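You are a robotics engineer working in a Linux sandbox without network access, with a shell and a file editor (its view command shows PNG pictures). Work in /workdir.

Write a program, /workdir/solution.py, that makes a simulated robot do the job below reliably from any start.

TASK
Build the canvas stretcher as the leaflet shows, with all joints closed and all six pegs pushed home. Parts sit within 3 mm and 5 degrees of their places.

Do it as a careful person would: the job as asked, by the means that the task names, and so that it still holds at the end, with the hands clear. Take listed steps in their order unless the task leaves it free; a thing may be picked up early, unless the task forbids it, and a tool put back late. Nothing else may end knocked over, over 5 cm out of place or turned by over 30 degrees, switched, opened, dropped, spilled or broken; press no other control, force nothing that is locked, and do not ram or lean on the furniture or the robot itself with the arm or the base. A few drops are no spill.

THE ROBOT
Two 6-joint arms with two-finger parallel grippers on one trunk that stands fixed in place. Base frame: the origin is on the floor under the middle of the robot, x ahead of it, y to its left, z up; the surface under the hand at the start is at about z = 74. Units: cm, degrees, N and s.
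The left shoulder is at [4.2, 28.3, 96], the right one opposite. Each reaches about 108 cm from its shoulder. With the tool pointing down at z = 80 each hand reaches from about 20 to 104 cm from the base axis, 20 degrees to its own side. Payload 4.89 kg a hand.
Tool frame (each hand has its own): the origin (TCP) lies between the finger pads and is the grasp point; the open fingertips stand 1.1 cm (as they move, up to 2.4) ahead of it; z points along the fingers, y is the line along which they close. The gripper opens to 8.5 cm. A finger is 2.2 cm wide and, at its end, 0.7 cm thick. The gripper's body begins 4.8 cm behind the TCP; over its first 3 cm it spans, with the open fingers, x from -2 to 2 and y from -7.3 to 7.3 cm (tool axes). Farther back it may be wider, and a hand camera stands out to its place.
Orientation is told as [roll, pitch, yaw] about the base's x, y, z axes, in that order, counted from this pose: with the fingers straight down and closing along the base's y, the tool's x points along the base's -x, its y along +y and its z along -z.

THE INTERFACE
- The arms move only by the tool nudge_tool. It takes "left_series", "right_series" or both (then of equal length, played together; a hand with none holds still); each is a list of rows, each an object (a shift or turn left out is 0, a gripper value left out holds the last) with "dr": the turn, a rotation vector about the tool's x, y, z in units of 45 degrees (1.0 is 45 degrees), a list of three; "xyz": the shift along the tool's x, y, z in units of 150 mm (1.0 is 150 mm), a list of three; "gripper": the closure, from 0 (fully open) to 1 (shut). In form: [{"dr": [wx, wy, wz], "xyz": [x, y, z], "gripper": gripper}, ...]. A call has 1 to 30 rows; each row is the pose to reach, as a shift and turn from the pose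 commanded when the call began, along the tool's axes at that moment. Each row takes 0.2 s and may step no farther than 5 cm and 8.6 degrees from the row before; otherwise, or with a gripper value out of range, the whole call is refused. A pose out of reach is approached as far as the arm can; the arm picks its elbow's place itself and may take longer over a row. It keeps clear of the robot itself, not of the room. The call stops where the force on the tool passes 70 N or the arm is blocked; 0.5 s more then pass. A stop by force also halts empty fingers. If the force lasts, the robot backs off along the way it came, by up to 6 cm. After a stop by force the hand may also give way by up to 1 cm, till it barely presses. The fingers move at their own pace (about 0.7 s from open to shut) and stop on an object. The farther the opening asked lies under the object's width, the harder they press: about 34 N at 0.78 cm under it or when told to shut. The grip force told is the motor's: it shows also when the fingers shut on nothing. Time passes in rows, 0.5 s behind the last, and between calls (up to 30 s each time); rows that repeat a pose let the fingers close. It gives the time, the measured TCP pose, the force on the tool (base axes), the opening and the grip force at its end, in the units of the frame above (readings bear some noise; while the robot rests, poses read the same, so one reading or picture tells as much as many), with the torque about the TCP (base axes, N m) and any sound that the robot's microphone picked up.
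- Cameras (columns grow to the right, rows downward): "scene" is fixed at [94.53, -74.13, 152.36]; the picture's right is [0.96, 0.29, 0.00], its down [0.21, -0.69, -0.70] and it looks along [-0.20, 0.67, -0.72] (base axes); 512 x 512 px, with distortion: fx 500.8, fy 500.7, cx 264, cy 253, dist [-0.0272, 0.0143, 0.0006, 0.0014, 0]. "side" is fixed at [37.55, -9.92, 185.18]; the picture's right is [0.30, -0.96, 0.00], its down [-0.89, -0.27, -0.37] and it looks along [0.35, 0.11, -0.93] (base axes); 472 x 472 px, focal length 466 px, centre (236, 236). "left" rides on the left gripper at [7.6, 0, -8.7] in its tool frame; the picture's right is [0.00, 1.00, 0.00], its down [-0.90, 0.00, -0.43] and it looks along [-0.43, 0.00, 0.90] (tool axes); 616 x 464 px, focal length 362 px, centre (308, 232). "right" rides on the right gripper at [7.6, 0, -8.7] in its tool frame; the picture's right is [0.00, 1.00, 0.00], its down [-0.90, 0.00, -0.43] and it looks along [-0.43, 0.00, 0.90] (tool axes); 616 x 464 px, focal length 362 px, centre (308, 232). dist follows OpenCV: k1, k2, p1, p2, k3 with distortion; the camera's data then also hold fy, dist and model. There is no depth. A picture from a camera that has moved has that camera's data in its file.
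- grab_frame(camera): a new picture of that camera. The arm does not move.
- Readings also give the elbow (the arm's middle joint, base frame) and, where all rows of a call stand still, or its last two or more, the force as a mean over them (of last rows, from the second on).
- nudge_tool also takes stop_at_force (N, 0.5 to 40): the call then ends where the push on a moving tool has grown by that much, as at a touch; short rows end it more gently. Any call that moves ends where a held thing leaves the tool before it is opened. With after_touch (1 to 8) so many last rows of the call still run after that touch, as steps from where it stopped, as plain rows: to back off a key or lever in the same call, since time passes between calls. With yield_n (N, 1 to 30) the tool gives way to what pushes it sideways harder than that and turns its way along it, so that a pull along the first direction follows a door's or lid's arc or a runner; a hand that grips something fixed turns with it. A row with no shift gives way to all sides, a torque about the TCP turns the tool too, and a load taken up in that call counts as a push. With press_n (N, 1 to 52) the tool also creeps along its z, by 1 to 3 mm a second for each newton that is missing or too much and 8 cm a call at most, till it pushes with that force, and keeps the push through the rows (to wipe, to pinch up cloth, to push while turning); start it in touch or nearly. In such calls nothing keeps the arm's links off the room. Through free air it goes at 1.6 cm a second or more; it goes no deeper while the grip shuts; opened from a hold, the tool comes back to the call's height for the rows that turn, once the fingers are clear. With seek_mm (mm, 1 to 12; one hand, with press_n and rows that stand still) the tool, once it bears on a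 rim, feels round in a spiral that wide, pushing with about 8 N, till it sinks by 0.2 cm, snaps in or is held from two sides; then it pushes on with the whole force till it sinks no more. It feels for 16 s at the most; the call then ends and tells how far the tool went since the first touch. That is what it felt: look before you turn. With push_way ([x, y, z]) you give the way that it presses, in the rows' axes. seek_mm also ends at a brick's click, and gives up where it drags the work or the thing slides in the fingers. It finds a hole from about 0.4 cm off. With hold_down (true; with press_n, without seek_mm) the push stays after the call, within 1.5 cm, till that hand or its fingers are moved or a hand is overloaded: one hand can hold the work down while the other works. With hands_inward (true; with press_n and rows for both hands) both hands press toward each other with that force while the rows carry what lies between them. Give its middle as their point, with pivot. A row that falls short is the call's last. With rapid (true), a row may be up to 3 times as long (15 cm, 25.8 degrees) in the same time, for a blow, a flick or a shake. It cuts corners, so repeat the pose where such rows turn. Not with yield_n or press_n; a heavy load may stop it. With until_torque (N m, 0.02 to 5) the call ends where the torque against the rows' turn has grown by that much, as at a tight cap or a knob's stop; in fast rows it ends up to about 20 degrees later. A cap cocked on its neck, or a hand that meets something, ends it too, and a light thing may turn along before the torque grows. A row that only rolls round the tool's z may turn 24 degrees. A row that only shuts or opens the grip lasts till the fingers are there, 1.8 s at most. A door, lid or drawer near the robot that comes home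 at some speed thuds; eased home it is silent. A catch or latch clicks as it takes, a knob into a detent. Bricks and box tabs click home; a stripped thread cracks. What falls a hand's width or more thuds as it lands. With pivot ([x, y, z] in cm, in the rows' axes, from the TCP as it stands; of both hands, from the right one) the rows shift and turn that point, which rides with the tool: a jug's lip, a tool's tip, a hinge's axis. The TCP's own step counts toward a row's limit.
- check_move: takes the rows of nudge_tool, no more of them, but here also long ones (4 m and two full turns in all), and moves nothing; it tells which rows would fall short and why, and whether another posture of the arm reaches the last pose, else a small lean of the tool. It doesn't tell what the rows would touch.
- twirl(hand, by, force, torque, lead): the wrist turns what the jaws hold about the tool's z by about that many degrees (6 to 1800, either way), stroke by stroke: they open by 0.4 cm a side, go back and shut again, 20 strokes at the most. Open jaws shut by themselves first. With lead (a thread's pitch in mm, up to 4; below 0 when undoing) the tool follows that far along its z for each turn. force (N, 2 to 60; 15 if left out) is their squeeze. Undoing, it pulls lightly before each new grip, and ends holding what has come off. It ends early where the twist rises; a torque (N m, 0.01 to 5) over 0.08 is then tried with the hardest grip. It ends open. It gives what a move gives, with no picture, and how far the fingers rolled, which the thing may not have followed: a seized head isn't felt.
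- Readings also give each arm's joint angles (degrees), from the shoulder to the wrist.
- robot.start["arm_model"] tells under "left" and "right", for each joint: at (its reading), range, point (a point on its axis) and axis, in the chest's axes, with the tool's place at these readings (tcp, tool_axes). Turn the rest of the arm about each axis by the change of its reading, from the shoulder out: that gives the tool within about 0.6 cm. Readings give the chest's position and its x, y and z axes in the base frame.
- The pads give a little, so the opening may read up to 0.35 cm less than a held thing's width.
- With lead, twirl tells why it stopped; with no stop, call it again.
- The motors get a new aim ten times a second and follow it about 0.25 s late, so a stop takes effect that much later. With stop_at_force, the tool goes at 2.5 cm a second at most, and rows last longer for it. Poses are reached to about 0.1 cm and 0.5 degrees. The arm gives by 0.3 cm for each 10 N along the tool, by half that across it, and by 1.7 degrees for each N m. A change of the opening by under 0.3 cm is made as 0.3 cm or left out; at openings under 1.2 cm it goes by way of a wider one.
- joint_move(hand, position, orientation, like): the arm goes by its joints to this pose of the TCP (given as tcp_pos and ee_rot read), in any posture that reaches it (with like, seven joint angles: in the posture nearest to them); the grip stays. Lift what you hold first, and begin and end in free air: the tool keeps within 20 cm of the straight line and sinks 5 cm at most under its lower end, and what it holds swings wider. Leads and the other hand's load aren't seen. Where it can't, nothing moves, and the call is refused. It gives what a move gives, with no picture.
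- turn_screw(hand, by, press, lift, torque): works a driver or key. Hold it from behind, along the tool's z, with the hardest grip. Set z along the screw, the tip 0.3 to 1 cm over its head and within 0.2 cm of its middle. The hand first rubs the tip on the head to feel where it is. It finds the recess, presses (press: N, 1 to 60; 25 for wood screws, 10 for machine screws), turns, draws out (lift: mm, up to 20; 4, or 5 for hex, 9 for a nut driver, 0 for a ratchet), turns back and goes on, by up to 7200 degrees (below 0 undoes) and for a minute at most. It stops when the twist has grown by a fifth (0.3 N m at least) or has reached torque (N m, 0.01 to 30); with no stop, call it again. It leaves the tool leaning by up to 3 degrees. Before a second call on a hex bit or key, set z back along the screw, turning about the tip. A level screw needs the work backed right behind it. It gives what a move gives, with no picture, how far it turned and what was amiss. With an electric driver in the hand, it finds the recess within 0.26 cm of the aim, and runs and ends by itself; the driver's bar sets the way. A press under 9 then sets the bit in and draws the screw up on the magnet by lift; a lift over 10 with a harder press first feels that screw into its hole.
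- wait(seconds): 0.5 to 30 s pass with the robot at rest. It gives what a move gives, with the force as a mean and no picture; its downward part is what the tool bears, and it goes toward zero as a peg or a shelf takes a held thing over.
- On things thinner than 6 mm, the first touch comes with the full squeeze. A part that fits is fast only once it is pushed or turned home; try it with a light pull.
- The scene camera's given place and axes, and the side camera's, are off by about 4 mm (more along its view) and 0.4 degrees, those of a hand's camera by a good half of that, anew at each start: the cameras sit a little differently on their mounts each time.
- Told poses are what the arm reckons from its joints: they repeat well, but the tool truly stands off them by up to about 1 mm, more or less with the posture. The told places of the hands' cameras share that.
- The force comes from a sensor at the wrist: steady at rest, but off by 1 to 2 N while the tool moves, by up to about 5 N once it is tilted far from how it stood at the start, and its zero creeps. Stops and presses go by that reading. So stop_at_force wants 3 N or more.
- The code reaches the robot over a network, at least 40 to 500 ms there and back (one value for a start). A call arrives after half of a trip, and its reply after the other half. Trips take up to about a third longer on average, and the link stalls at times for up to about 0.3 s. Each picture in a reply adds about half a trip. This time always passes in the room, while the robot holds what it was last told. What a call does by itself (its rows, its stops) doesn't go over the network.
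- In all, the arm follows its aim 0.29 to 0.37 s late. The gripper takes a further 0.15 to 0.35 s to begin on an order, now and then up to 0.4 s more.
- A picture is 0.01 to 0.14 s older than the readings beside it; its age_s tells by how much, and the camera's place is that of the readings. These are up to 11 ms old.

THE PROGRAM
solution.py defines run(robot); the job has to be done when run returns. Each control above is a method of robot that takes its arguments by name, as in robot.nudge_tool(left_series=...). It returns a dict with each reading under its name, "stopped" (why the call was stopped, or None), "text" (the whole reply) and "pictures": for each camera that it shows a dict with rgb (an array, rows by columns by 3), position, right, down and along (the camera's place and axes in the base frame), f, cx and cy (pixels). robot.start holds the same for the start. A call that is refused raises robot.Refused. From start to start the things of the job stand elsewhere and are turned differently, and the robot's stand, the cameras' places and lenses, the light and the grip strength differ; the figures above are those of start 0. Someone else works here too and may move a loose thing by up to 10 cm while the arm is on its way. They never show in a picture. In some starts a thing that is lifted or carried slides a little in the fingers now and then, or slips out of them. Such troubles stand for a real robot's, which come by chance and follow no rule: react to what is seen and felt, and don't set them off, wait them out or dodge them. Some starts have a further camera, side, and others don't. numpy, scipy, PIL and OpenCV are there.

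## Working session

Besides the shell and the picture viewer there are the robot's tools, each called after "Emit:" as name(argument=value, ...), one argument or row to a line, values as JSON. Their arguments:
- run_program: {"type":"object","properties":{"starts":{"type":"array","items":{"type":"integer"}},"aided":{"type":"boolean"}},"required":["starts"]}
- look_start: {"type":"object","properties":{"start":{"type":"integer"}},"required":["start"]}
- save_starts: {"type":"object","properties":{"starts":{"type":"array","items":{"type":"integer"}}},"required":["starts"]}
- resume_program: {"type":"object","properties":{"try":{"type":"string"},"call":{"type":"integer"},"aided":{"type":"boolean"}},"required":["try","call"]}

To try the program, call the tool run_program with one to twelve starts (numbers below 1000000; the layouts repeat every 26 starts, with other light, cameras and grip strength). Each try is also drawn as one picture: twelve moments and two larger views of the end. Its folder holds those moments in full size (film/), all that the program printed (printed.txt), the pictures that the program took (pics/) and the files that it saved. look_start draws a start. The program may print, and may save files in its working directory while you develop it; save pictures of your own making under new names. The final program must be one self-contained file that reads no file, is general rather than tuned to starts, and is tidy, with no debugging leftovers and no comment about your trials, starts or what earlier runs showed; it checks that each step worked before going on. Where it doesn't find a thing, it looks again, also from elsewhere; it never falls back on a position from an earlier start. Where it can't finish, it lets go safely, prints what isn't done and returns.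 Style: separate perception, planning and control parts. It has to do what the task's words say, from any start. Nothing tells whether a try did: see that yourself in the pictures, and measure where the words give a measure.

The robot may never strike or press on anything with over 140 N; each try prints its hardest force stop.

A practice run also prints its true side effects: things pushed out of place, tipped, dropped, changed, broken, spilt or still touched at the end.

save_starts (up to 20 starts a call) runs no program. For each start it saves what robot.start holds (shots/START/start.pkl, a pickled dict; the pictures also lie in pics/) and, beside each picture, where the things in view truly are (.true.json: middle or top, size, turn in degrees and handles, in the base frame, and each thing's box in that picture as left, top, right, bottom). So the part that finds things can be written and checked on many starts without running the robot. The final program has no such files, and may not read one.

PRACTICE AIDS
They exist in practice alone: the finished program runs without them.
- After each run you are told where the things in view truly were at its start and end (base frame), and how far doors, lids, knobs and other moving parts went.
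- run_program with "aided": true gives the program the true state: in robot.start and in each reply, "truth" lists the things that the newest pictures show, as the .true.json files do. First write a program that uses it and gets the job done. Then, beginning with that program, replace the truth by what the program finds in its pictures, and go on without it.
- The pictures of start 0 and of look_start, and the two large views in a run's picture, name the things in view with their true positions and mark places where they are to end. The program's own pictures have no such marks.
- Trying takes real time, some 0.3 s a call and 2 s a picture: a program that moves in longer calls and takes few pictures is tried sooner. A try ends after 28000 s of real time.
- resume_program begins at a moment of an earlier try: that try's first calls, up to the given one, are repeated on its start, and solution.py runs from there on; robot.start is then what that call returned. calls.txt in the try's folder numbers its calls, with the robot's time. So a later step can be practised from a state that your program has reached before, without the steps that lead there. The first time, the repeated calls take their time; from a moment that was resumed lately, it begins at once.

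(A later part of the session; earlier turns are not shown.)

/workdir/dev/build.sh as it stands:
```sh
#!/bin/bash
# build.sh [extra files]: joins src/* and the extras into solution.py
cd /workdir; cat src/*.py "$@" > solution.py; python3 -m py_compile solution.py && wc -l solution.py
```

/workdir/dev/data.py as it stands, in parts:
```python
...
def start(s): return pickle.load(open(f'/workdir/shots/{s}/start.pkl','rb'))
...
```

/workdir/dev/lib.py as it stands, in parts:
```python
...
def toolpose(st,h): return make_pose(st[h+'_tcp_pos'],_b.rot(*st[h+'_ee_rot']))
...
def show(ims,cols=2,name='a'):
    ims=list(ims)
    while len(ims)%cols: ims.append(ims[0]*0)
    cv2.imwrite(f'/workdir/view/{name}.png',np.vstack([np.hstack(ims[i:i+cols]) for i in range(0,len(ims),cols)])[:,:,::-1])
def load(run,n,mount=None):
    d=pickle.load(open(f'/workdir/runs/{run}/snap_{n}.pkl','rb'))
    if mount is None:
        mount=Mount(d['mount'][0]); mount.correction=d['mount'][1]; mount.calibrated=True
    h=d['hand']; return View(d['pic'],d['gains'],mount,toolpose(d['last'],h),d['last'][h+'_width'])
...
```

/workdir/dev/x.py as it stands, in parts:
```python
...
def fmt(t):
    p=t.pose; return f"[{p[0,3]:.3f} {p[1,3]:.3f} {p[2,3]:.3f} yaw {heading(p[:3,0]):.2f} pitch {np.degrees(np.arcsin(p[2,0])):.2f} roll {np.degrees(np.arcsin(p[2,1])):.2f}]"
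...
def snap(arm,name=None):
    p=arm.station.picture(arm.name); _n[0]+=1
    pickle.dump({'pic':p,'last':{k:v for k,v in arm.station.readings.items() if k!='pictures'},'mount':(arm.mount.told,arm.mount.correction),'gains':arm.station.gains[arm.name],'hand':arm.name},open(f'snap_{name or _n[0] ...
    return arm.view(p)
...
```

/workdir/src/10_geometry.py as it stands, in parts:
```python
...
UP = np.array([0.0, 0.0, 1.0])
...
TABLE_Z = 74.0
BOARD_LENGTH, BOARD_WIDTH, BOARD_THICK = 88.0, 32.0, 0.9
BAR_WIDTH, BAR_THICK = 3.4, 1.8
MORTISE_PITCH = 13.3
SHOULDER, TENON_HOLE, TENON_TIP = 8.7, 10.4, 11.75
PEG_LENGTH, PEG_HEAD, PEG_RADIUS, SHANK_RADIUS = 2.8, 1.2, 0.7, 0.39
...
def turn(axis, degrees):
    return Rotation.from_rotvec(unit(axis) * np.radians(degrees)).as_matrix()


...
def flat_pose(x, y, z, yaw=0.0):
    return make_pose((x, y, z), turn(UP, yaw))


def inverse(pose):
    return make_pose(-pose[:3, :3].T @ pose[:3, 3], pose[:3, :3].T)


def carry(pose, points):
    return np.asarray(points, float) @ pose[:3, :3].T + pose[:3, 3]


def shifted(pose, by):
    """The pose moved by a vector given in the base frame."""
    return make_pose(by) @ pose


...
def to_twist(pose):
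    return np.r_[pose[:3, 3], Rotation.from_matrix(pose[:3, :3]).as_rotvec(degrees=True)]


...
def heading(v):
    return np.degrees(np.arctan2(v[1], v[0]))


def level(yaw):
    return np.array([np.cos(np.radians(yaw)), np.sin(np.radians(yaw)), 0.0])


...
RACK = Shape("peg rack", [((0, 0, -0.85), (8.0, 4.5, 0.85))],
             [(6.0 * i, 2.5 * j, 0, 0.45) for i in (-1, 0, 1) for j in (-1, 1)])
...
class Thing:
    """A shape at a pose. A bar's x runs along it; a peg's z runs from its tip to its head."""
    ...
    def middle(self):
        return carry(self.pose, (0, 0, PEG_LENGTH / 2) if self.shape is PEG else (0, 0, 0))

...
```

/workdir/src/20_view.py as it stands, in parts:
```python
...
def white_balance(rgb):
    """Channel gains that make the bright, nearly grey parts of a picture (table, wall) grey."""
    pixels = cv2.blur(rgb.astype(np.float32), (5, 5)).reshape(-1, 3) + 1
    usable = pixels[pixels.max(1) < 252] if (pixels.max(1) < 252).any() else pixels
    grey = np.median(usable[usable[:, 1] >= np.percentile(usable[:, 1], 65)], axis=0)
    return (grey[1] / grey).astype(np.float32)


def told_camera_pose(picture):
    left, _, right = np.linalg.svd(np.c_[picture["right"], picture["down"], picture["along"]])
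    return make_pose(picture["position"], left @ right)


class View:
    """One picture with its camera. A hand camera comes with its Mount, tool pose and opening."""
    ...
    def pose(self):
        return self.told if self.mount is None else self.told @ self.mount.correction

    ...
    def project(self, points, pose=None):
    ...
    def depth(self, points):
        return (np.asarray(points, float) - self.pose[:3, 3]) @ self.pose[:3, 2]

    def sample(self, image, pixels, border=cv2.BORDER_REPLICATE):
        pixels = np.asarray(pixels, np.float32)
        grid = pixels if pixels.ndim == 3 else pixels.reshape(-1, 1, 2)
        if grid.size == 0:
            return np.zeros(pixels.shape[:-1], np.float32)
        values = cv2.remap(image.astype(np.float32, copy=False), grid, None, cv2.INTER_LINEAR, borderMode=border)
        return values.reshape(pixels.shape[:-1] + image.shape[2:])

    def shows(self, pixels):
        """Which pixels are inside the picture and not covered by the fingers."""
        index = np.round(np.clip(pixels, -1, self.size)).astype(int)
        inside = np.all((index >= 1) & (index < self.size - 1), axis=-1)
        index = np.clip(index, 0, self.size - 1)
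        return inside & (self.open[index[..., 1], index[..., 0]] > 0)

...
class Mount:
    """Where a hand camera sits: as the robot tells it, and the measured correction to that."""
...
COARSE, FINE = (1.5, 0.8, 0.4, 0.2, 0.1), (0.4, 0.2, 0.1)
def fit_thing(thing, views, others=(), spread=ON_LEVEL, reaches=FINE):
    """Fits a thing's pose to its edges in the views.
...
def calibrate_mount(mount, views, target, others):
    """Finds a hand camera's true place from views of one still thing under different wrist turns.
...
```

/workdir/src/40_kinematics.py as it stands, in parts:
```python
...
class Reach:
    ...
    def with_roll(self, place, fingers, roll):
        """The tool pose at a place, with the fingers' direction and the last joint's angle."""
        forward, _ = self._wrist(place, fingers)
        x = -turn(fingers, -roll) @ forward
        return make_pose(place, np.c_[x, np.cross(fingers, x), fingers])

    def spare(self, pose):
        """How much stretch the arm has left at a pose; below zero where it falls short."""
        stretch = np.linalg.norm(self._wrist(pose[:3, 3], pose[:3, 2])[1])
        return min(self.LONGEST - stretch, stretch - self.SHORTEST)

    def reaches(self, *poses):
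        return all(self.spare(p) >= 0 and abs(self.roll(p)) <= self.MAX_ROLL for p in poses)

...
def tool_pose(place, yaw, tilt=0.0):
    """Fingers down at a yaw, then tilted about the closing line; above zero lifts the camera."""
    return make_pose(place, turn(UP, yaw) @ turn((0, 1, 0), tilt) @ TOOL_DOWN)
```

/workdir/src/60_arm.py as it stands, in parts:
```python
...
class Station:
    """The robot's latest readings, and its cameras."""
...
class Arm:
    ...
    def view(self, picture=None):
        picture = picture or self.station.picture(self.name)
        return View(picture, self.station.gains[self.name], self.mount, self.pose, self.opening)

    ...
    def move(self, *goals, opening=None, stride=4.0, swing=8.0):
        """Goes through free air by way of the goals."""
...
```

```bash
cd /workdir; cat > src/25_search.py <<'E'


# ======================================================================================
# Perception: searching the pictures for rack, bars and pegs
# ======================================================================================

class Plan:
    """A level grid of cells, for maps made from pictures."""

    def __init__(self, frame, x_range, y_range, cell):
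        self.frame, self.cell = frame, cell
        x, y = np.meshgrid(np.arange(*x_range, cell), np.arange(*y_range, cell))
        self.points = carry(frame, np.stack([x, y, np.zeros_like(x)], -1))

    def draw(self, view, image, height):
        """The image as it lies on a level plane, and which cells the view shows."""
        points = self.points * (1, 1, 0) + height * UP
        pixels = view.project(points)
        return view.sample(image, pixels), view.shows(pixels) & (view.depth(points) > 5)

    def stencil(self, radius, yaw):
        """The cells round a middle one, in the axes of a thing turned by yaw against the grid."""
        steps = np.arange(-int(radius / self.cell), int(radius / self.cell) + 1) * self.cell
        x, y = np.meshgrid(steps, steps)
        return np.stack([x, y, np.zeros_like(x)], -1) @ turn(UP, yaw)

    def pose_at(self, index, height, yaw):
        x, y, _ = self.points.reshape(-1, 3)[index]
        return flat_pose(x, y, height, heading(self.frame[:3, 0]) + yaw)


def correlate(image, kernel):
    return cv2.filter2D(image.astype(np.float32), -1, kernel.astype(np.float32), borderType=cv2.BORDER_CONSTANT)


def find_rack(view):
    """The best match in a view for a light plate with six holes on a dark ground, and its score."""
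    plan = Plan(np.eye(4), (-10, 125), (-115, 115), 0.4)
    light, shown = plan.draw(view, np.log(view.channels["light"] + 8), RACK_Z)
    best = (-1.0, None)
    for yaw in range(0, 180, 4):
        x, y, _ = np.moveaxis(plan.stencil(11.5, yaw), -1, 0)
        outside = np.maximum(np.abs(x) - 8.0, np.abs(y) - 4.5)
        to_hole = np.min([np.hypot(x - hole[0], y - hole[1]) for hole in RACK.holes], axis=0)
        plate, holes = (outside < -0.4) & (to_hole > 1.0), to_hole < 0.45
        ground = (outside > 0.9) & (outside < 2.2)
        mean = correlate(light, plate / plate.sum())
        spread = np.sqrt(np.maximum(correlate(light ** 2, plate / plate.sum()) - mean ** 2, 0))
        score = np.minimum(mean - correlate(light, ground / ground.sum()),
                           1.5 * (mean - correlate(light, holes / holes.sum()))) - 2 * spread
        score[correlate(shown, plate / plate.sum()) < 0.97] = -1
        index = int(np.argmax(score))
        if score.flat[index] > best[0]:
            best = (float(score.flat[index]), Thing(RACK, plan.pose_at(index, RACK_Z, yaw)))
    return best
E
python3 - <<'E'
import re
p='/workdir/src/10_geometry.py'; s=open(p).read()
s=s.replace("MORTISE_PITCH = 13.3\n","BOARD_Z = TABLE_Z + BOARD_THICK\nRACK_Z, RACK_OFFSET = BOARD_Z + 1.7, 37.0\nMORTISE_PITCH = 13.3\n")
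open(p,'w').write(s)
E
cat > dev/t3.py <<'E'
from lib import *
import time
for s in range(26):
    st=data.start(s); out=[]; t0=time.time()
    for n,p in st['pictures'].items():
        g=white_balance(p['rgb'])
        if n in('left','right'):
            tool=toolpose(st,n); v=View(p,g,Mount(inverse(tool)@told_camera_pose(p)),tool,8.5)
        else: v=View(p,g)
        q,r=find_rack(v)
        out.append(f"{n} {q:.2f} "+(f"({r.pose[0,3]:.1f},{r.pose[1,3]:.1f},{heading(r.pose[:3,0]):.0f})" if r else ''))
    print(s,' | '.join(out),round(time.time()-t0,1))
E
cd dev; python3 t3.py
```

```text
0 scene 0.49 (78.8,-38.2,0) | right 0.50 (79.2,-38.2,0) | left -0.01 (78.8,54.2,176) | side 0.23 (116.8,39.0,44) 9.4
1 scene 0.63 (78.4,-36.6,0) | right 0.54 (78.8,-38.2,0) | left 0.01 (83.2,13.8,36) | side 0.57 (78.8,-38.2,0) 9.8
2 scene 0.63 (78.4,-37.8,0) | right 0.59 (79.2,-37.8,0) | left -0.04 (68.0,2.2,92) | side 0.62 (78.8,-37.8,0) 9.8
3 scene 0.61 (79.2,-38.2,0) | right -0.00 (66.8,-58.2,172) | left -0.01 (101.2,30.6,92) | side 0.57 (79.6,-38.6,0) 9.4
4 scene 0.61 (84.0,-38.6,0) | right 0.54 (84.0,-37.8,0) | left -0.01 (88.8,3.4,108) | side 0.55 (84.4,-37.4,0) 9.7
5 scene 0.58 (78.4,-43.0,0) | right 0.52 (79.2,-43.0,0) | left 0.00 (104.0,27.4,44) | side 0.56 (79.2,-43.4,0) 10.1
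6 scene 0.53 (79.2,-38.2,0) | right 0.51 (79.2,-37.8,0) | left 0.00 (100.0,35.4,0) | side 0.55 (79.6,-38.2,0) 10.0
7 scene 0.54 (79.2,-43.0,0) | right 0.52 (79.2,-42.6,0) | left 0.08 (81.6,44.2,48) | side 0.53 (79.2,-43.0,0) 10.1
8 scene 0.50 (78.8,-38.2,0) | right -0.00 (96.4,-33.4,88) | left -0.04 (98.4,28.2,76) | side 0.48 (78.0,-37.8,0) 10.0
9 scene 0.62 (79.2,-38.2,0) | right 0.59 (79.2,-37.8,0) | left -0.02 (66.4,47.8,12) | side 0.55 (78.8,-37.4,0) 10.4
10 scene 0.63 (32.0,-79.4,136) | right 0.59 (32.4,-79.8,132) | left 0.02 (87.6,-3.8,140) | side 0.55 (32.4,-79.4,132) 10.0
11 scene 0.35 (79.6,-37.4,0) | right 0.44 (78.8,-37.8,0) | left -0.03 (69.2,24.6,60) | side 0.26 (117.6,13.8,0) 10.3
12 scene 0.52 (83.2,-43.4,0) | right 0.46 (83.6,-43.4,0) | left -0.05 (78.4,-1.0,108) | side 0.46 (83.6,-42.6,0) 10.1
13 scene 0.53 (79.6,-42.6,0) | right 0.52 (79.2,-43.0,0) | left -0.05 (77.2,13.8,172) | side 0.55 (78.0,-42.6,0) 9.8
14 scene 0.61 (78.8,-37.4,0) | right 0.59 (79.2,-38.2,0) | left -0.00 (72.4,-18.2,152) | side 0.63 (78.4,-37.8,0) 10.1
15 scene 0.46 (79.6,-43.0,0) | right 0.47 (78.8,-42.6,0) | left 0.01 (82.0,4.6,112) | side 0.43 (78.4,-43.0,0) 10.1
16 scene 0.57 (79.6,-38.2,0) | right 0.01 (98.8,-27.4,136) | left -0.00 (100.4,35.4,60) | side 0.55 (79.2,-38.2,0) 10.4
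17 scene 0.48 (78.8,-37.0,0) | right 0.47 (78.8,-37.8,0) | left 0.01 (64.8,55.4,156) | side 0.50 (79.6,-37.8,0) 9.7
18 scene 0.58 (78.4,-44.2,0) | right -0.01 (67.6,-60.6,144) | left -0.03 (85.6,24.2,92) | side 0.56 (78.0,-42.6,0) 9.7
19 scene 0.55 (90.0,-38.6,0) | right 0.17 (89.2,-37.4,176) | left -0.02 (81.6,50.2,24) | side 0.48 (88.4,-37.0,0) 9.4
20 scene 0.60 (79.2,-37.8,0) | right 0.56 (79.2,-37.8,0) | left 0.04 (103.2,29.0,132) | side 0.59 (79.2,-38.2,0) 9.7
21 scene 0.53 (84.0,-37.8,0) | right 0.22 (84.0,-37.8,176) | left 0.04 (70.0,54.2,16) | side 0.47 (84.0,-38.2,0) 10.1
22 scene 0.44 (78.0,-37.8,0) | right 0.42 (78.8,-37.8,0) | left 0.01 (66.4,55.0,16) | side 0.29 (116.8,31.8,136) 9.8
23 scene 0.49 (78.0,-37.4,0) | right 0.45 (79.2,-37.8,0) | left -0.03 (103.2,30.2,76) | side 0.11 (116.4,22.6,20) 10.0
24 scene 0.56 (78.4,-42.2,0) | right 0.55 (79.6,-43.0,0) | left -0.03 (101.2,22.2,176) | side 0.60 (78.8,-42.6,0) 9.4
25 scene 0.57 (78.8,-37.8,0) | right 0.03 (95.2,-53.0,68) | left -0.01 (83.6,13.4,76) | side 0.53 (78.4,-37.8,0) 9.4
```

```bash
cd /workdir; python3 - <<'E'
p='/workdir/src/25_search.py'; s=open(p).read()
s=s.replace("(-10, 125), (-115, 115), 0.4)","(0, 115), (-105, 105), 0.45)").replace("range(0, 180, 4)","range(0, 180, 6)")
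open(p,'w').write(s)
E
cat > dev/e6.py <<'E'
def sight_pose(arm, point, distance, yaw, tilt=0.0, row=-15.0):
    tool = tool_pose((0,0,0), yaw, tilt)
    spot = carry(tool @ arm.mount.told, distance*np.array([0,np.sin(np.radians(row)),np.cos(np.radians(row))]))
    return shifted(tool, np.asarray(point)-spot)
def run(robot):
    S=Station(robot); R=S.arms['right']; L=S.arms['left']
    c=[find_rack(R.view(robot.start['pictures']['right'])),find_rack(View(robot.start['pictures']['scene'],S.gains['scene']))]
    q,rack=max(c,key=lambda x:x[0]); print(q,fmt(rack))
    V=[]
    for roll,d,row in ((0,30,-10),(-135,19,-8),(-45,19,-8),(45,19,-8),(135,19,-8),(90,24,-20),(0,16,0),(-90,24,-20)):
        yaw=heading(-R.reach.with_roll(rack.middle,-UP,roll)[:3,0])
        p=sight_pose(R,rack.middle,d,yaw,0,row); print(roll,p[:3,3],R.reach.spare(p))
        R.move(p,opening=8.5); V.append(snap(R))
    rack,q,n=fit_thing(rack,V[:1],reaches=COARSE); print(fmt(rack),q,n)
    rack,q=calibrate_mount(R.mount,V,rack,[]); R.mount.calibrated=True
    print('calib',to_twist(R.mount.correction),fmt(rack),q)
    yaw=heading(rack.pose[:3,0]); 
    if (level(yaw)@(rack.middle*(1,1,0)))<0: yaw+=180
    site=flat_pose(*rack.middle[:2],0,yaw)@flat_pose(0,4.5,0)
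    for arm,Ys in ((R,(-18,-5,8,21,34)),(L,(73,60,47,34))):
        for Y in Ys:
            best=None
            for dy in (90,-90):
              for X in np.arange(0,-30,-2.):
                for tilt in (0,):
                    p=sight_pose(arm,carry(site,(X,Y,76)),36,yaw+dy,tilt,-12)
                    if arm.reach.reaches(p):
                        cost=-X+abs(arm.reach.roll(p)-arm.reach.roll(arm.pose))/30+(dy>0)*(arm is R)*5+(dy<0)*(arm is L)*5
                        if best is None or cost<best[0]: best=(cost,p,X,dy)
            if best is None: print('none',Y); continue
            print(arm.name,Y,best[2:],best[1][:3,3]); arm.move(best[1]); snap(arm)
        arm.move(toolstart[arm.name]) if 0 else None
        if arm is R: R.move(R.reach.with_roll(R.reach.base+45*level(heading(np.subtract(robot.start['right_tcp_pos'],R.reach.base)))+9*UP,-UP,0))
E
dev/build.sh dev/x.py dev/e6.py
```

```text
783 solution.py
```

Emit:
run_program(
  starts=[12,21,14,10,19,4],
  aided=true,
)

```text
start 12: the program ran to its end; ended at 58 s after 35 calls; force stops 0; side effects: none; picture: runs/011_start12/film.png
truly, at the start (base frame, cm): long stretcher bar middle [94.4, -35.5, 75.8], turned 94.0 degrees; short stretcher bar middle [69.7, -0.1, 75.8], turned 83.0 degrees; short stretcher bar middle [87.3, 8.7, 75.8], turned -91.0 degrees; short stretcher bar middle [94.4, 33.7, 75.8], turned -131.0 degrees; stretcher peg middle [73.9, -35.3, 76.3], turned -46.0 degrees; stretcher peg middle [93.5, -40.5, 76.3], turned -76.0 degrees; stretcher peg middle [67.2, -26.2, 75.4], turned 24.0 degrees; stretcher peg middle [81.2, -57.6, 74.7], turned -174.0 degrees; stretcher peg middle [70.1, -36.6, 76.3], turned 115.0 degrees; stretcher peg middle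 [69.7, -49.1, 76.3], turned 79.0 degrees; long stretcher bar middle [85.0, -23.1, 75.8], turned -114.0 degrees; stretcher work board middle [84.0, -6.0, 75.3], turned -90.0 degrees
truly, at the end (base frame, cm): long stretcher bar middle [94.4, -35.5, 75.8], turned 94.0 degrees; short stretcher bar middle [69.7, -0.1, 75.8], turned 83.0 degrees; short stretcher bar middle [87.3, 8.7, 75.8], turned -91.0 degrees; short stretcher bar middle [94.4, 33.7, 75.8], turned -131.0 degrees; stretcher peg middle [73.9, -35.3, 76.3], turned -46.0 degrees; stretcher peg middle [93.5, -40.5, 76.3], turned -76.0 degrees; stretcher peg middle [67.2, -26.2, 75.4], turned 24.0 degrees; stretcher peg middle [81.2, -57.6, 74.7], turned -174.0 degrees; stretcher peg middle [70.1, -36.6, 76.3], turned 115.0 degrees; stretcher peg middle [69.7, -49.1, 76.3], turned 79.0 degrees; long stretcher bar middle [85.0, -23.1, 75.8], turned -114.0 degrees; stretcher work board middle [84.0, -6.0, 75.3], turned -90.0 degrees; stretcher leaflet middle [116.7, -8.9, 87.3], turned -94.0 degrees
0.544175386428833 [83.700 -43.800 76.600 yaw 0.00 pitch 0.00 roll 0.00]
0 [ 83.338 -43.686  96.813] 10.45396009306603
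-135 [ 82.131 -44.903  86.022] 14.673471283738493
-45 [ 84.803 -45.369  86.022] 12.004751243579435
45 [ 85.269 -42.697  86.022] 11.61005079087144
135 [ 82.597 -42.231  86.022] 14.265213440671403
90 [ 84.704 -38.56   91.788] 10.686280946395911
0 [ 84.435 -43.896  82.344] 13.084455477463564
-90 [ 82.696 -49.04   91.788] 12.39925725302399
[83.979 -43.031 76.600 yaw -0.05 pitch -0.00 roll 0.00] 0.8154761904761905 137
calib [-0.003 -0.08  -0.345 -0.257  0.037 -0.058] [84.000 -43.010 76.588 yaw 0.01 pitch 0.03 roll -0.00] 0.9285714285714286
right -18 (np.float64(0.0), -90) [ 84.04  -55.751 102.309]
right -5 (np.float64(0.0), -90) [ 84.038 -42.751 102.309]
right 8 (np.float64(0.0), -90) [ 84.036 -29.751 102.309]
right 21 (np.float64(0.0), -90) [ 84.034 -16.751 102.309]
right 34 (np.float64(-2.0), -90) [ 82.031  -3.752 102.309]
left 73 (np.float64(0.0), 90) [ 83.933  33.697 102.413]
left 60 (np.float64(0.0), 90) [ 83.935  20.697 102.413]
left 47 (np.float64(0.0), 90) [ 83.938   7.697 102.413]
left 34 (np.float64(-6.0), 90) [ 77.94   -5.304 102.413]

start 21: the program ran to its end; ended at 54 s after 35 calls; force stops 0; side effects: none; picture: runs/011_start21/film.png
truly, at the start (base frame, cm): long stretcher bar middle [84.0, -25.0, 75.8], turned -90.0 degrees; short stretcher bar middle [77.0, 26.3, 75.8], turned 89.0 degrees; short stretcher bar middle [83.7, 36.0, 75.8], turned 92.0 degrees; short stretcher bar middle [94.0, 29.0, 75.8], turned -90.0 degrees; stretcher peg middle [85.8, -14.9, 76.3], turned 9.0 degrees; stretcher peg middle [69.6, -20.0, 76.3], turned 171.0 degrees; stretcher peg middle [70.5, -10.9, 76.3], turned -158.0 degrees; stretcher peg middle [72.4, -15.1, 76.3], turned -27.0 degrees; stretcher peg middle [72.0, -41.8, 76.3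], turned 93.0 degrees; stretcher peg middle [75.4, -17.7, 76.3], turned -98.0 degrees; long stretcher bar middle [88.3, 0.0, 75.8], turned 49.0 degrees; stretcher work board middle [84.0, -1.0, 75.3], turned -90.0 degrees
truly, at the end (base frame, cm): long stretcher bar middle [84.0, -25.0, 75.8], turned -90.0 degrees; short stretcher bar middle [77.0, 26.3, 75.8], turned 89.0 degrees; short stretcher bar middle [83.7, 36.0, 75.8], turned 92.0 degrees; short stretcher bar middle [94.0, 29.0, 75.8], turned -90.0 degrees; stretcher peg middle [85.8, -14.9, 76.3], turned 9.0 degrees; stretcher peg middle [69.6, -20.0, 76.3], turned 171.0 degrees; stretcher peg middle [70.5, -10.9, 76.3], turned -158.0 degrees; stretcher peg middle [72.4, -15.1, 76.3], turned -27.0 degrees; stretcher peg middle [72.0, -41.8, 76.3], turned 93.0 degrees; stretcher peg middle [75.4, -17.7, 76.3], turned -98.0 degrees; long stretcher bar middle [88.3, 0.0, 75.8], turned 49.0 degrees; stretcher work board middle [84.0, -1.0, 75.3], turned -90.0 degrees; stretcher leaflet middle [117.7, 5.2, 87.3], turned -102.0 degrees
0.5437781810760498 [83.700 -37.950 76.600 yaw 0.00 pitch 0.00 roll 0.00]
0 [ 83.348 -38.011  96.804] 10.348538772678978
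-135 [ 82.106 -39.062  86.012] 14.6798057126407
-45 [ 84.812 -39.544  86.012] 12.01122559228618
45 [ 85.294 -36.838  86.012] 11.403445725596441
135 [ 82.588 -36.356  86.012] 14.051205947510368
90 [ 84.452 -32.637  91.774] 10.44827769364143
0 [ 84.44  -38.15   82.335] 12.98823251970795
-90 [ 82.948 -43.263  91.774] 12.44147979950452
[83.763 -37.906 76.600 yaw 0.07 pitch -0.00 roll -0.00] 0.9821428571428571 165
calib [ 0.068  0.077  0.017 -0.203 -0.168  0.103] [83.964 -37.952 76.595 yaw -0.10 pitch 0.00 roll 0.01] 0.9876543209876543
right -18 (np.float64(0.0), -90) [ 83.842 -50.734 102.301]
right -5 (np.float64(0.0), -90) [ 83.864 -37.734 102.301]
right 8 (np.float64(0.0), -90) [ 83.885 -24.734 102.301]
right 21 (np.float64(0.0), -90) [ 83.907 -11.734 102.301]
right 34 (np.float64(-4.0), -90) [ 79.929   1.273 102.301]
left 73 (np.float64(0.0), 90) [ 84.21   38.799 102.443]
left 60 (np.float64(0.0), 90) [ 84.188  25.799 102.443]
left 47 (np.float64(0.0), 90) [ 84.166  12.799 102.443]
left 34 (np.float64(-4.0), 90) [ 80.145  -0.194 102.443]

start 14: the program ran to its end; ended at 53 s after 35 calls; force stops 0; side effects: none; picture: runs/011_start14/film.png
truly, at the start (base frame, cm): long stretcher bar middle [65.7, -37.3, 75.8], turned -179.0 degrees; short stretcher bar middle [61.9, 26.3, 75.5], turned -90.0 degrees; short stretcher bar middle [79.0, 29.0, 75.8], turned -90.0 degrees; short stretcher bar middle [86.4, 30.3, 75.8], turned 98.0 degrees; stretcher peg middle [93.9, -17.2, 76.3], turned 55.0 degrees; stretcher peg middle [87.2, -10.2, 76.3], turned -167.0 degrees; stretcher peg middle [73.2, -29.5, 76.3], turned 54.0 degrees; stretcher peg middle [91.5, -37.5, 76.3], turned -65.0 degrees; stretcher peg middle [80.5, -19.7, 76.3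], turned -108.0 degrees; stretcher peg middle [83.6, -44.0, 76.3], turned -177.0 degrees; long stretcher bar middle [81.0, 6.4, 75.8], turned -117.0 degrees; stretcher work board middle [79.0, -1.0, 75.3], turned -90.0 degrees
truly, at the end (base frame, cm): long stretcher bar middle [65.7, -37.3, 75.8], turned -179.0 degrees; short stretcher bar middle [61.9, 26.3, 75.5], turned -90.0 degrees; short stretcher bar middle [79.0, 29.0, 75.8], turned -90.0 degrees; short stretcher bar middle [86.4, 30.3, 75.8], turned 98.0 degrees; stretcher peg middle [93.9, -17.2, 76.3], turned 55.0 degrees; stretcher peg middle [87.2, -10.2, 76.3], turned -167.0 degrees; stretcher peg middle [73.2, -29.5, 76.3], turned 54.0 degrees; stretcher peg middle [91.5, -37.5, 76.3], turned -65.0 degrees; stretcher peg middle [80.5, -19.7, 76.3], turned -108.0 degrees; stretcher peg middle [83.6, -44.0, 76.3], turned -177.0 degrees; long stretcher bar middle [81.0, 6.4, 75.8], turned -117.0 degrees; stretcher work board middle [79.0, -1.0, 75.3], turned -90.0 degrees; stretcher leaflet middle [112.3, 1.0, 87.3], turned -74.0 degrees
0.6122992038726807 [79.200 -37.500 76.600 yaw 0.00 pitch 0.00 roll 0.00]
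0 [ 78.863 -37.44   96.776] 14.560155142391068
-135 [ 77.655 -38.694  85.986] 19.075778710177815
-45 [ 80.394 -39.045  85.986] 16.37811415108081
45 [ 80.745 -36.306  85.986] 15.873309242749457
135 [ 78.006 -35.955  85.986] 18.552452378940664
90 [ 79.855 -32.17   91.752] 14.824368202729701
0 [ 79.966 -37.613  82.307] 17.440798044663588
-90 [ 78.545 -42.83   91.752] 16.717067886174092
[78.749 -38.096 76.600 yaw 0.16 pitch 0.00 roll -0.00] 0.7797619047619048 131
calib [-0.08   0.191  0.438 -0.025  0.322  0.247] [79.051 -38.014 76.627 yaw -0.03 pitch 0.00 roll 0.00] 0.9864864864864865
right -18 (np.float64(0.0), -90) [ 79.077 -50.79  102.273]
right -5 (np.float64(0.0), -90) [ 79.084 -37.79  102.273]
right 8 (np.float64(0.0), -90) [ 79.092 -24.79  102.273]
right 21 (np.float64(0.0), -90) [ 79.1   -11.791 102.273]
right 34 (np.float64(0.0), -90) [ 79.107   1.209 102.273]
left 73 (np.float64(0.0), 90) [ 79.128  38.818 102.436]
left 60 (np.float64(0.0), 90) [ 79.121  25.818 102.436]
left 47 (np.float64(0.0), 90) [ 79.113  12.818 102.436]
left 34 (np.float64(0.0), 90) [ 79.106  -0.182 102.436]

start 10: the program ran to its end; ended at 60 s after 35 calls; force stops 0; side effects: none; picture: runs/011_start10/film.png
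truly, at the start (base frame, cm): long stretcher bar middle [38.7, -68.9, 75.8], turned -152.0 degrees; short stretcher bar middle [78.7, -20.3, 75.8], turned -147.0 degrees; short stretcher bar middle [79.9, -31.8, 75.8], turned -135.0 degrees; short stretcher bar middle [88.8, -35.7, 75.8], turned -139.0 degrees; stretcher peg middle [45.7, -61.2, 76.3], turned 80.0 degrees; stretcher peg middle [41.0, -59.0, 76.3], turned -107.0 degrees; stretcher peg middle [21.5, -70.8, 76.3], turned -111.0 degrees; stretcher peg middle [39.3, -52.9, 76.3], turned -70.0 degrees; stretcher peg middle [28.8, -70.5, 76.3], turned -135.0 degrees; stretcher peg middle [44.3, -53.7, 76.3], turned 177.0 degrees; long stretcher bar middle [61.5, -48.8, 75.8], turned -111.0 degrees
truly, at the end (base frame, cm): long stretcher bar middle [38.7, -68.9, 75.8], turned -152.0 degrees; short stretcher bar middle [78.7, -20.3, 75.8], turned -147.0 degrees; short stretcher bar middle [79.9, -31.8, 75.8], turned -135.0 degrees; short stretcher bar middle [88.8, -35.7, 75.8], turned -139.0 degrees; stretcher peg middle [45.7, -61.2, 76.3], turned 80.0 degrees; stretcher peg middle [41.0, -59.0, 76.3], turned -107.0 degrees; stretcher peg middle [21.5, -70.8, 76.3], turned -111.0 degrees; stretcher peg middle [39.3, -52.9, 76.3], turned -70.0 degrees; stretcher peg middle [28.8, -70.5, 76.3], turned -135.0 degrees; stretcher peg middle [44.3, -53.7, 76.3], turned 177.0 degrees; long stretcher bar middle [61.5, -48.8, 75.8], turned -111.0 degrees; stretcher work board middle [58.7, -53.0, 75.3], turned -135.0 degrees
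0.6256933212280273 [32.400 -79.350 76.600 yaw 132.00 pitch 0.00 roll 0.00]
0 [ 32.316 -78.872  96.784] 17.595818941320772
-135 [ 30.746 -78.593  85.994] 11.080454901523602
-45 [ 31.643 -81.004  85.994] 13.491725351776843
45 [ 34.054 -80.107  85.994] 14.111905969429827
135 [ 33.157 -77.696  85.994] 11.731031204208847
90 [ 37.349 -77.646  91.761] 16.749415311621362
0 [ 32.666 -79.937  82.315] 11.95309728798
-90 [ 27.451 -81.054  91.761] 14.123043975342895
[31.999 -79.116 76.600 yaw 135.06 pitch -0.00 roll 0.00] 1.0 168
calib [ 0.393  0.078  0.203 -0.185  0.214 -0.102] [32.548 -79.171 76.618 yaw 135.19 pitch -0.01 roll -0.01] 0.8511904761904762
right -18 (np.float64(0.0), -90) [ 23.693 -88.186 102.28 ]
right -5 (np.float64(0.0), -90) [ 32.854 -78.963 102.28 ]
right 8 (np.float64(0.0), -90) [ 42.016 -69.74  102.28 ]
right 21 (np.float64(0.0), -90) [ 51.178 -60.517 102.28 ]
right 34 (np.float64(0.0), -90) [ 60.339 -51.294 102.28 ]
left 73 (np.float64(-20.0), 90) [ 72.292 -10.673 102.42 ]
left 60 (np.float64(-18.0), 90) [ 64.549 -21.305 102.42 ]
left 47 (np.float64(-20.0), 90) [ 53.968 -29.119 102.42 ]
left 34 (np.float64(-24.0), 90) [ 41.969 -35.523 102.42 ]

start 19: the program ran to its end; ended at 52 s after 35 calls; force stops 0; side effects: none; picture: runs/011_start19/film.png
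truly, at the start (base frame, cm): long stretcher bar middle [89.0, -25.0, 75.8], turned -90.0 degrees; short stretcher bar middle [79.0, 29.0, 75.8], turned -90.0 degrees; short stretcher bar middle [90.9, 32.1, 75.8], turned 101.0 degrees; short stretcher bar middle [103.1, 27.1, 75.8], turned 93.0 degrees; stretcher peg middle [75.1, -42.1, 76.3], turned -65.0 degrees; stretcher peg middle [83.1, -17.8, 76.3], turned -14.0 degrees; stretcher peg middle [91.2, -13.7, 76.3], turned 18.0 degrees; stretcher peg middle [97.1, -33.1, 76.4], turned 102.0 degrees; stretcher peg middle [85.3, -13.5, 76.3], turned 9.0 degrees; stretcher peg middle [73.5, -33.8, 76.3], turned -78.0 degrees; long stretcher bar middle [88.7, -0.7, 75.8], turned 58.0 degrees; stretcher work board middle [89.0, -1.0, 75.3], turned -90.0 degrees
truly, at the end (base frame, cm): long stretcher bar middle [89.0, -25.0, 75.8], turned -90.0 degrees; short stretcher bar middle [79.0, 29.0, 75.8], turned -90.0 degrees; short stretcher bar middle [90.9, 32.1, 75.8], turned 101.0 degrees; short stretcher bar middle [103.1, 27.1, 75.8], turned 93.0 degrees; stretcher peg middle [75.1, -42.1, 76.3], turned -65.0 degrees; stretcher peg middle [83.1, -17.8, 76.3], turned -14.0 degrees; stretcher peg middle [91.2, -13.7, 76.3], turned 18.0 degrees; stretcher peg middle [97.1, -33.1, 76.4], turned 102.0 degrees; stretcher peg middle [85.3, -13.5, 76.3], turned 9.0 degrees; stretcher peg middle [73.5, -33.8, 76.3], turned -78.0 degrees; long stretcher bar middle [88.7, -0.7, 75.8], turned 58.0 degrees; stretcher work board middle [89.0, -1.0, 75.3], turned -90.0 degrees
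0.5618218779563904 [89.550 -38.850 76.600 yaw 0.00 pitch 0.00 roll 0.00]
0 [ 89.1   -38.856  96.764] 4.926273213897872
-135 [ 88.042 -39.949  85.977] 8.830876453139055
-45 [ 90.649 -40.358  85.977] 6.2489215942683956
45 [ 91.058 -37.751  85.977] 5.7527334681300175
135 [ 88.451 -37.342  85.977] 8.319346829561965
90 [ 90.264 -33.624  91.748] 4.932242658816662
0 [ 90.23  -38.992  82.297] 7.23925100278737
-90 [ 88.836 -44.076  91.748] 6.707834496383526
[88.939 -37.823 76.600 yaw -0.13 pitch 0.00 roll 0.00] 1.0 168
calib [-0.137  0.002  0.166 -0.089 -0.049 -0.346] [89.017 -38.035 76.616 yaw 0.16 pitch 0.02 roll 0.00] 0.9864864864864865
right -18 (np.float64(0.0), -90) [ 88.989 -50.698 102.26 ]
right -5 (np.float64(0.0), -90) [ 88.952 -37.698 102.26 ]
right 8 (np.float64(0.0), -90) [ 88.916 -24.698 102.26 ]
right 21 (np.float64(-4.0), -90) [ 84.879 -11.709 102.26 ]
right 34 (np.float64(-10.0), -90) [ 78.842   1.274 102.26 ]
left 73 (np.float64(0.0), 90) [ 88.866  38.637 102.382]
left 60 (np.float64(0.0), 90) [ 88.903  25.637 102.382]
left 47 (np.float64(-2.0), 90) [ 86.939  12.632 102.382]
left 34 (np.float64(-8.0), 90) [ 80.976  -0.385 102.382]

start 4: the program ran to its end; ended at 54 s after 35 calls; force stops 0; side effects: none; picture: runs/011_start4/film.png
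truly, at the start (base frame, cm): long stretcher bar middle [84.0, -25.0, 75.8], turned -90.0 degrees; short stretcher bar middle [68.8, 21.5, 75.8], turned -91.0 degrees; short stretcher bar middle [78.6, 30.0, 75.8], turned -88.0 degrees; short stretcher bar middle [97.5, 32.4, 75.8], turned -122.0 degrees; stretcher peg middle [95.9, -31.4, 76.3], turned -97.0 degrees; stretcher peg middle [94.3, -51.3, 74.7], turned -90.0 degrees; stretcher peg middle [74.9, -41.0, 76.3], turned 151.0 degrees; stretcher peg middle [70.9, -9.9, 76.3], turned 82.0 degrees; stretcher peg middle [87.5, -48.9, 74.7], turned 29.0 degrees; stretcher peg middle [86.2, -29.1, 76.3], turned 154.0 degrees; long stretcher bar middle [82.2, -2.4, 75.8], turned 29.0 degrees
truly, at the end (base frame, cm): long stretcher bar middle [84.0, -25.0, 75.8], turned -90.0 degrees; short stretcher bar middle [68.8, 21.5, 75.8], turned -91.0 degrees; short stretcher bar middle [78.6, 30.0, 75.8], turned -88.0 degrees; short stretcher bar middle [97.5, 32.4, 75.8], turned -122.0 degrees; stretcher peg middle [95.9, -31.4, 76.3], turned -97.0 degrees; stretcher peg middle [94.3, -51.3, 74.7], turned -90.0 degrees; stretcher peg middle [74.9, -41.0, 76.3], turned 151.0 degrees; stretcher peg middle [70.9, -9.9, 76.3], turned 82.0 degrees; stretcher peg middle [87.5, -48.9, 74.7], turned 29.0 degrees; stretcher peg middle [86.2, -29.1, 76.3], turned 154.0 degrees; long stretcher bar middle [82.2, -2.4, 75.8], turned 29.0 degrees; stretcher work board middle [84.0, -1.0, 75.3], turned -90.0 degrees; stretcher leaflet middle [115.6, -3.3, 87.3], turned -93.0 degrees
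0.6179363131523132 [84.150 -38.850 76.600 yaw 0.00 pitch 0.00 roll 0.00]
0 [ 83.774 -38.861  96.809] 9.992887463360418
-135 [ 82.59  -39.969  86.018] 14.2392311040456
-45 [ 85.269 -40.41   86.018] 11.590323640698458
45 [ 85.71  -37.731  86.018] 11.05473500774113
135 [ 83.031 -37.29   86.018] 13.685513820633744
90 [ 84.915 -33.566  91.782] 10.11207149048876
0 [ 84.875 -39.005  82.34 ] 12.600572840809548
-90 [ 83.385 -44.134  91.782] 12.008517139322294
[84.111 -37.741 76.600 yaw 0.25 pitch -0.00 roll 0.00] 0.9821428571428571 165
calib [-0.2    0.014 -0.28   0.068 -0.221  0.291] [83.995 -38.007 76.585 yaw -0.11 pitch -0.01 roll 0.00] 0.993421052631579
right -18 (np.float64(0.0), -90) [ 83.909 -50.756 102.306]
right -5 (np.float64(0.0), -90) [ 83.934 -37.756 102.306]
right 8 (np.float64(0.0), -90) [ 83.959 -24.756 102.306]
right 21 (np.float64(0.0), -90) [ 83.984 -11.756 102.306]
right 34 (np.float64(-4.0), -90) [ 80.009   1.251 102.306]
left 73 (np.float64(0.0), 90) [ 84.264  38.769 102.382]
left 60 (np.float64(0.0), 90) [ 84.239  25.769 102.382]
left 47 (np.float64(0.0), 90) [ 84.214  12.769 102.382]
left 34 (np.float64(-4.0), 90) [ 80.189  -0.223 102.382]
```

```bash
cd /workdir/dev; cat > t4.py <<'E'
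from lib import *
run=sys.argv[1]; ims=[]
for n in range(9,18):
    v=load(run,n); im=np.clip(v.rgb,0,255).astype(np.uint8)
    if len(sys.argv)>2:
        im[v.wood]=(255,255,0); im[v.brown]=(255,0,255); im[v.open==0]//=2
    ims.append(cv2.resize(im,None,fx=.85,fy=.85,interpolation=cv2.INTER_AREA))
show(ims,3,'a')
E
python3 t4.py 011_start12 m
```

```text
(no output)
```

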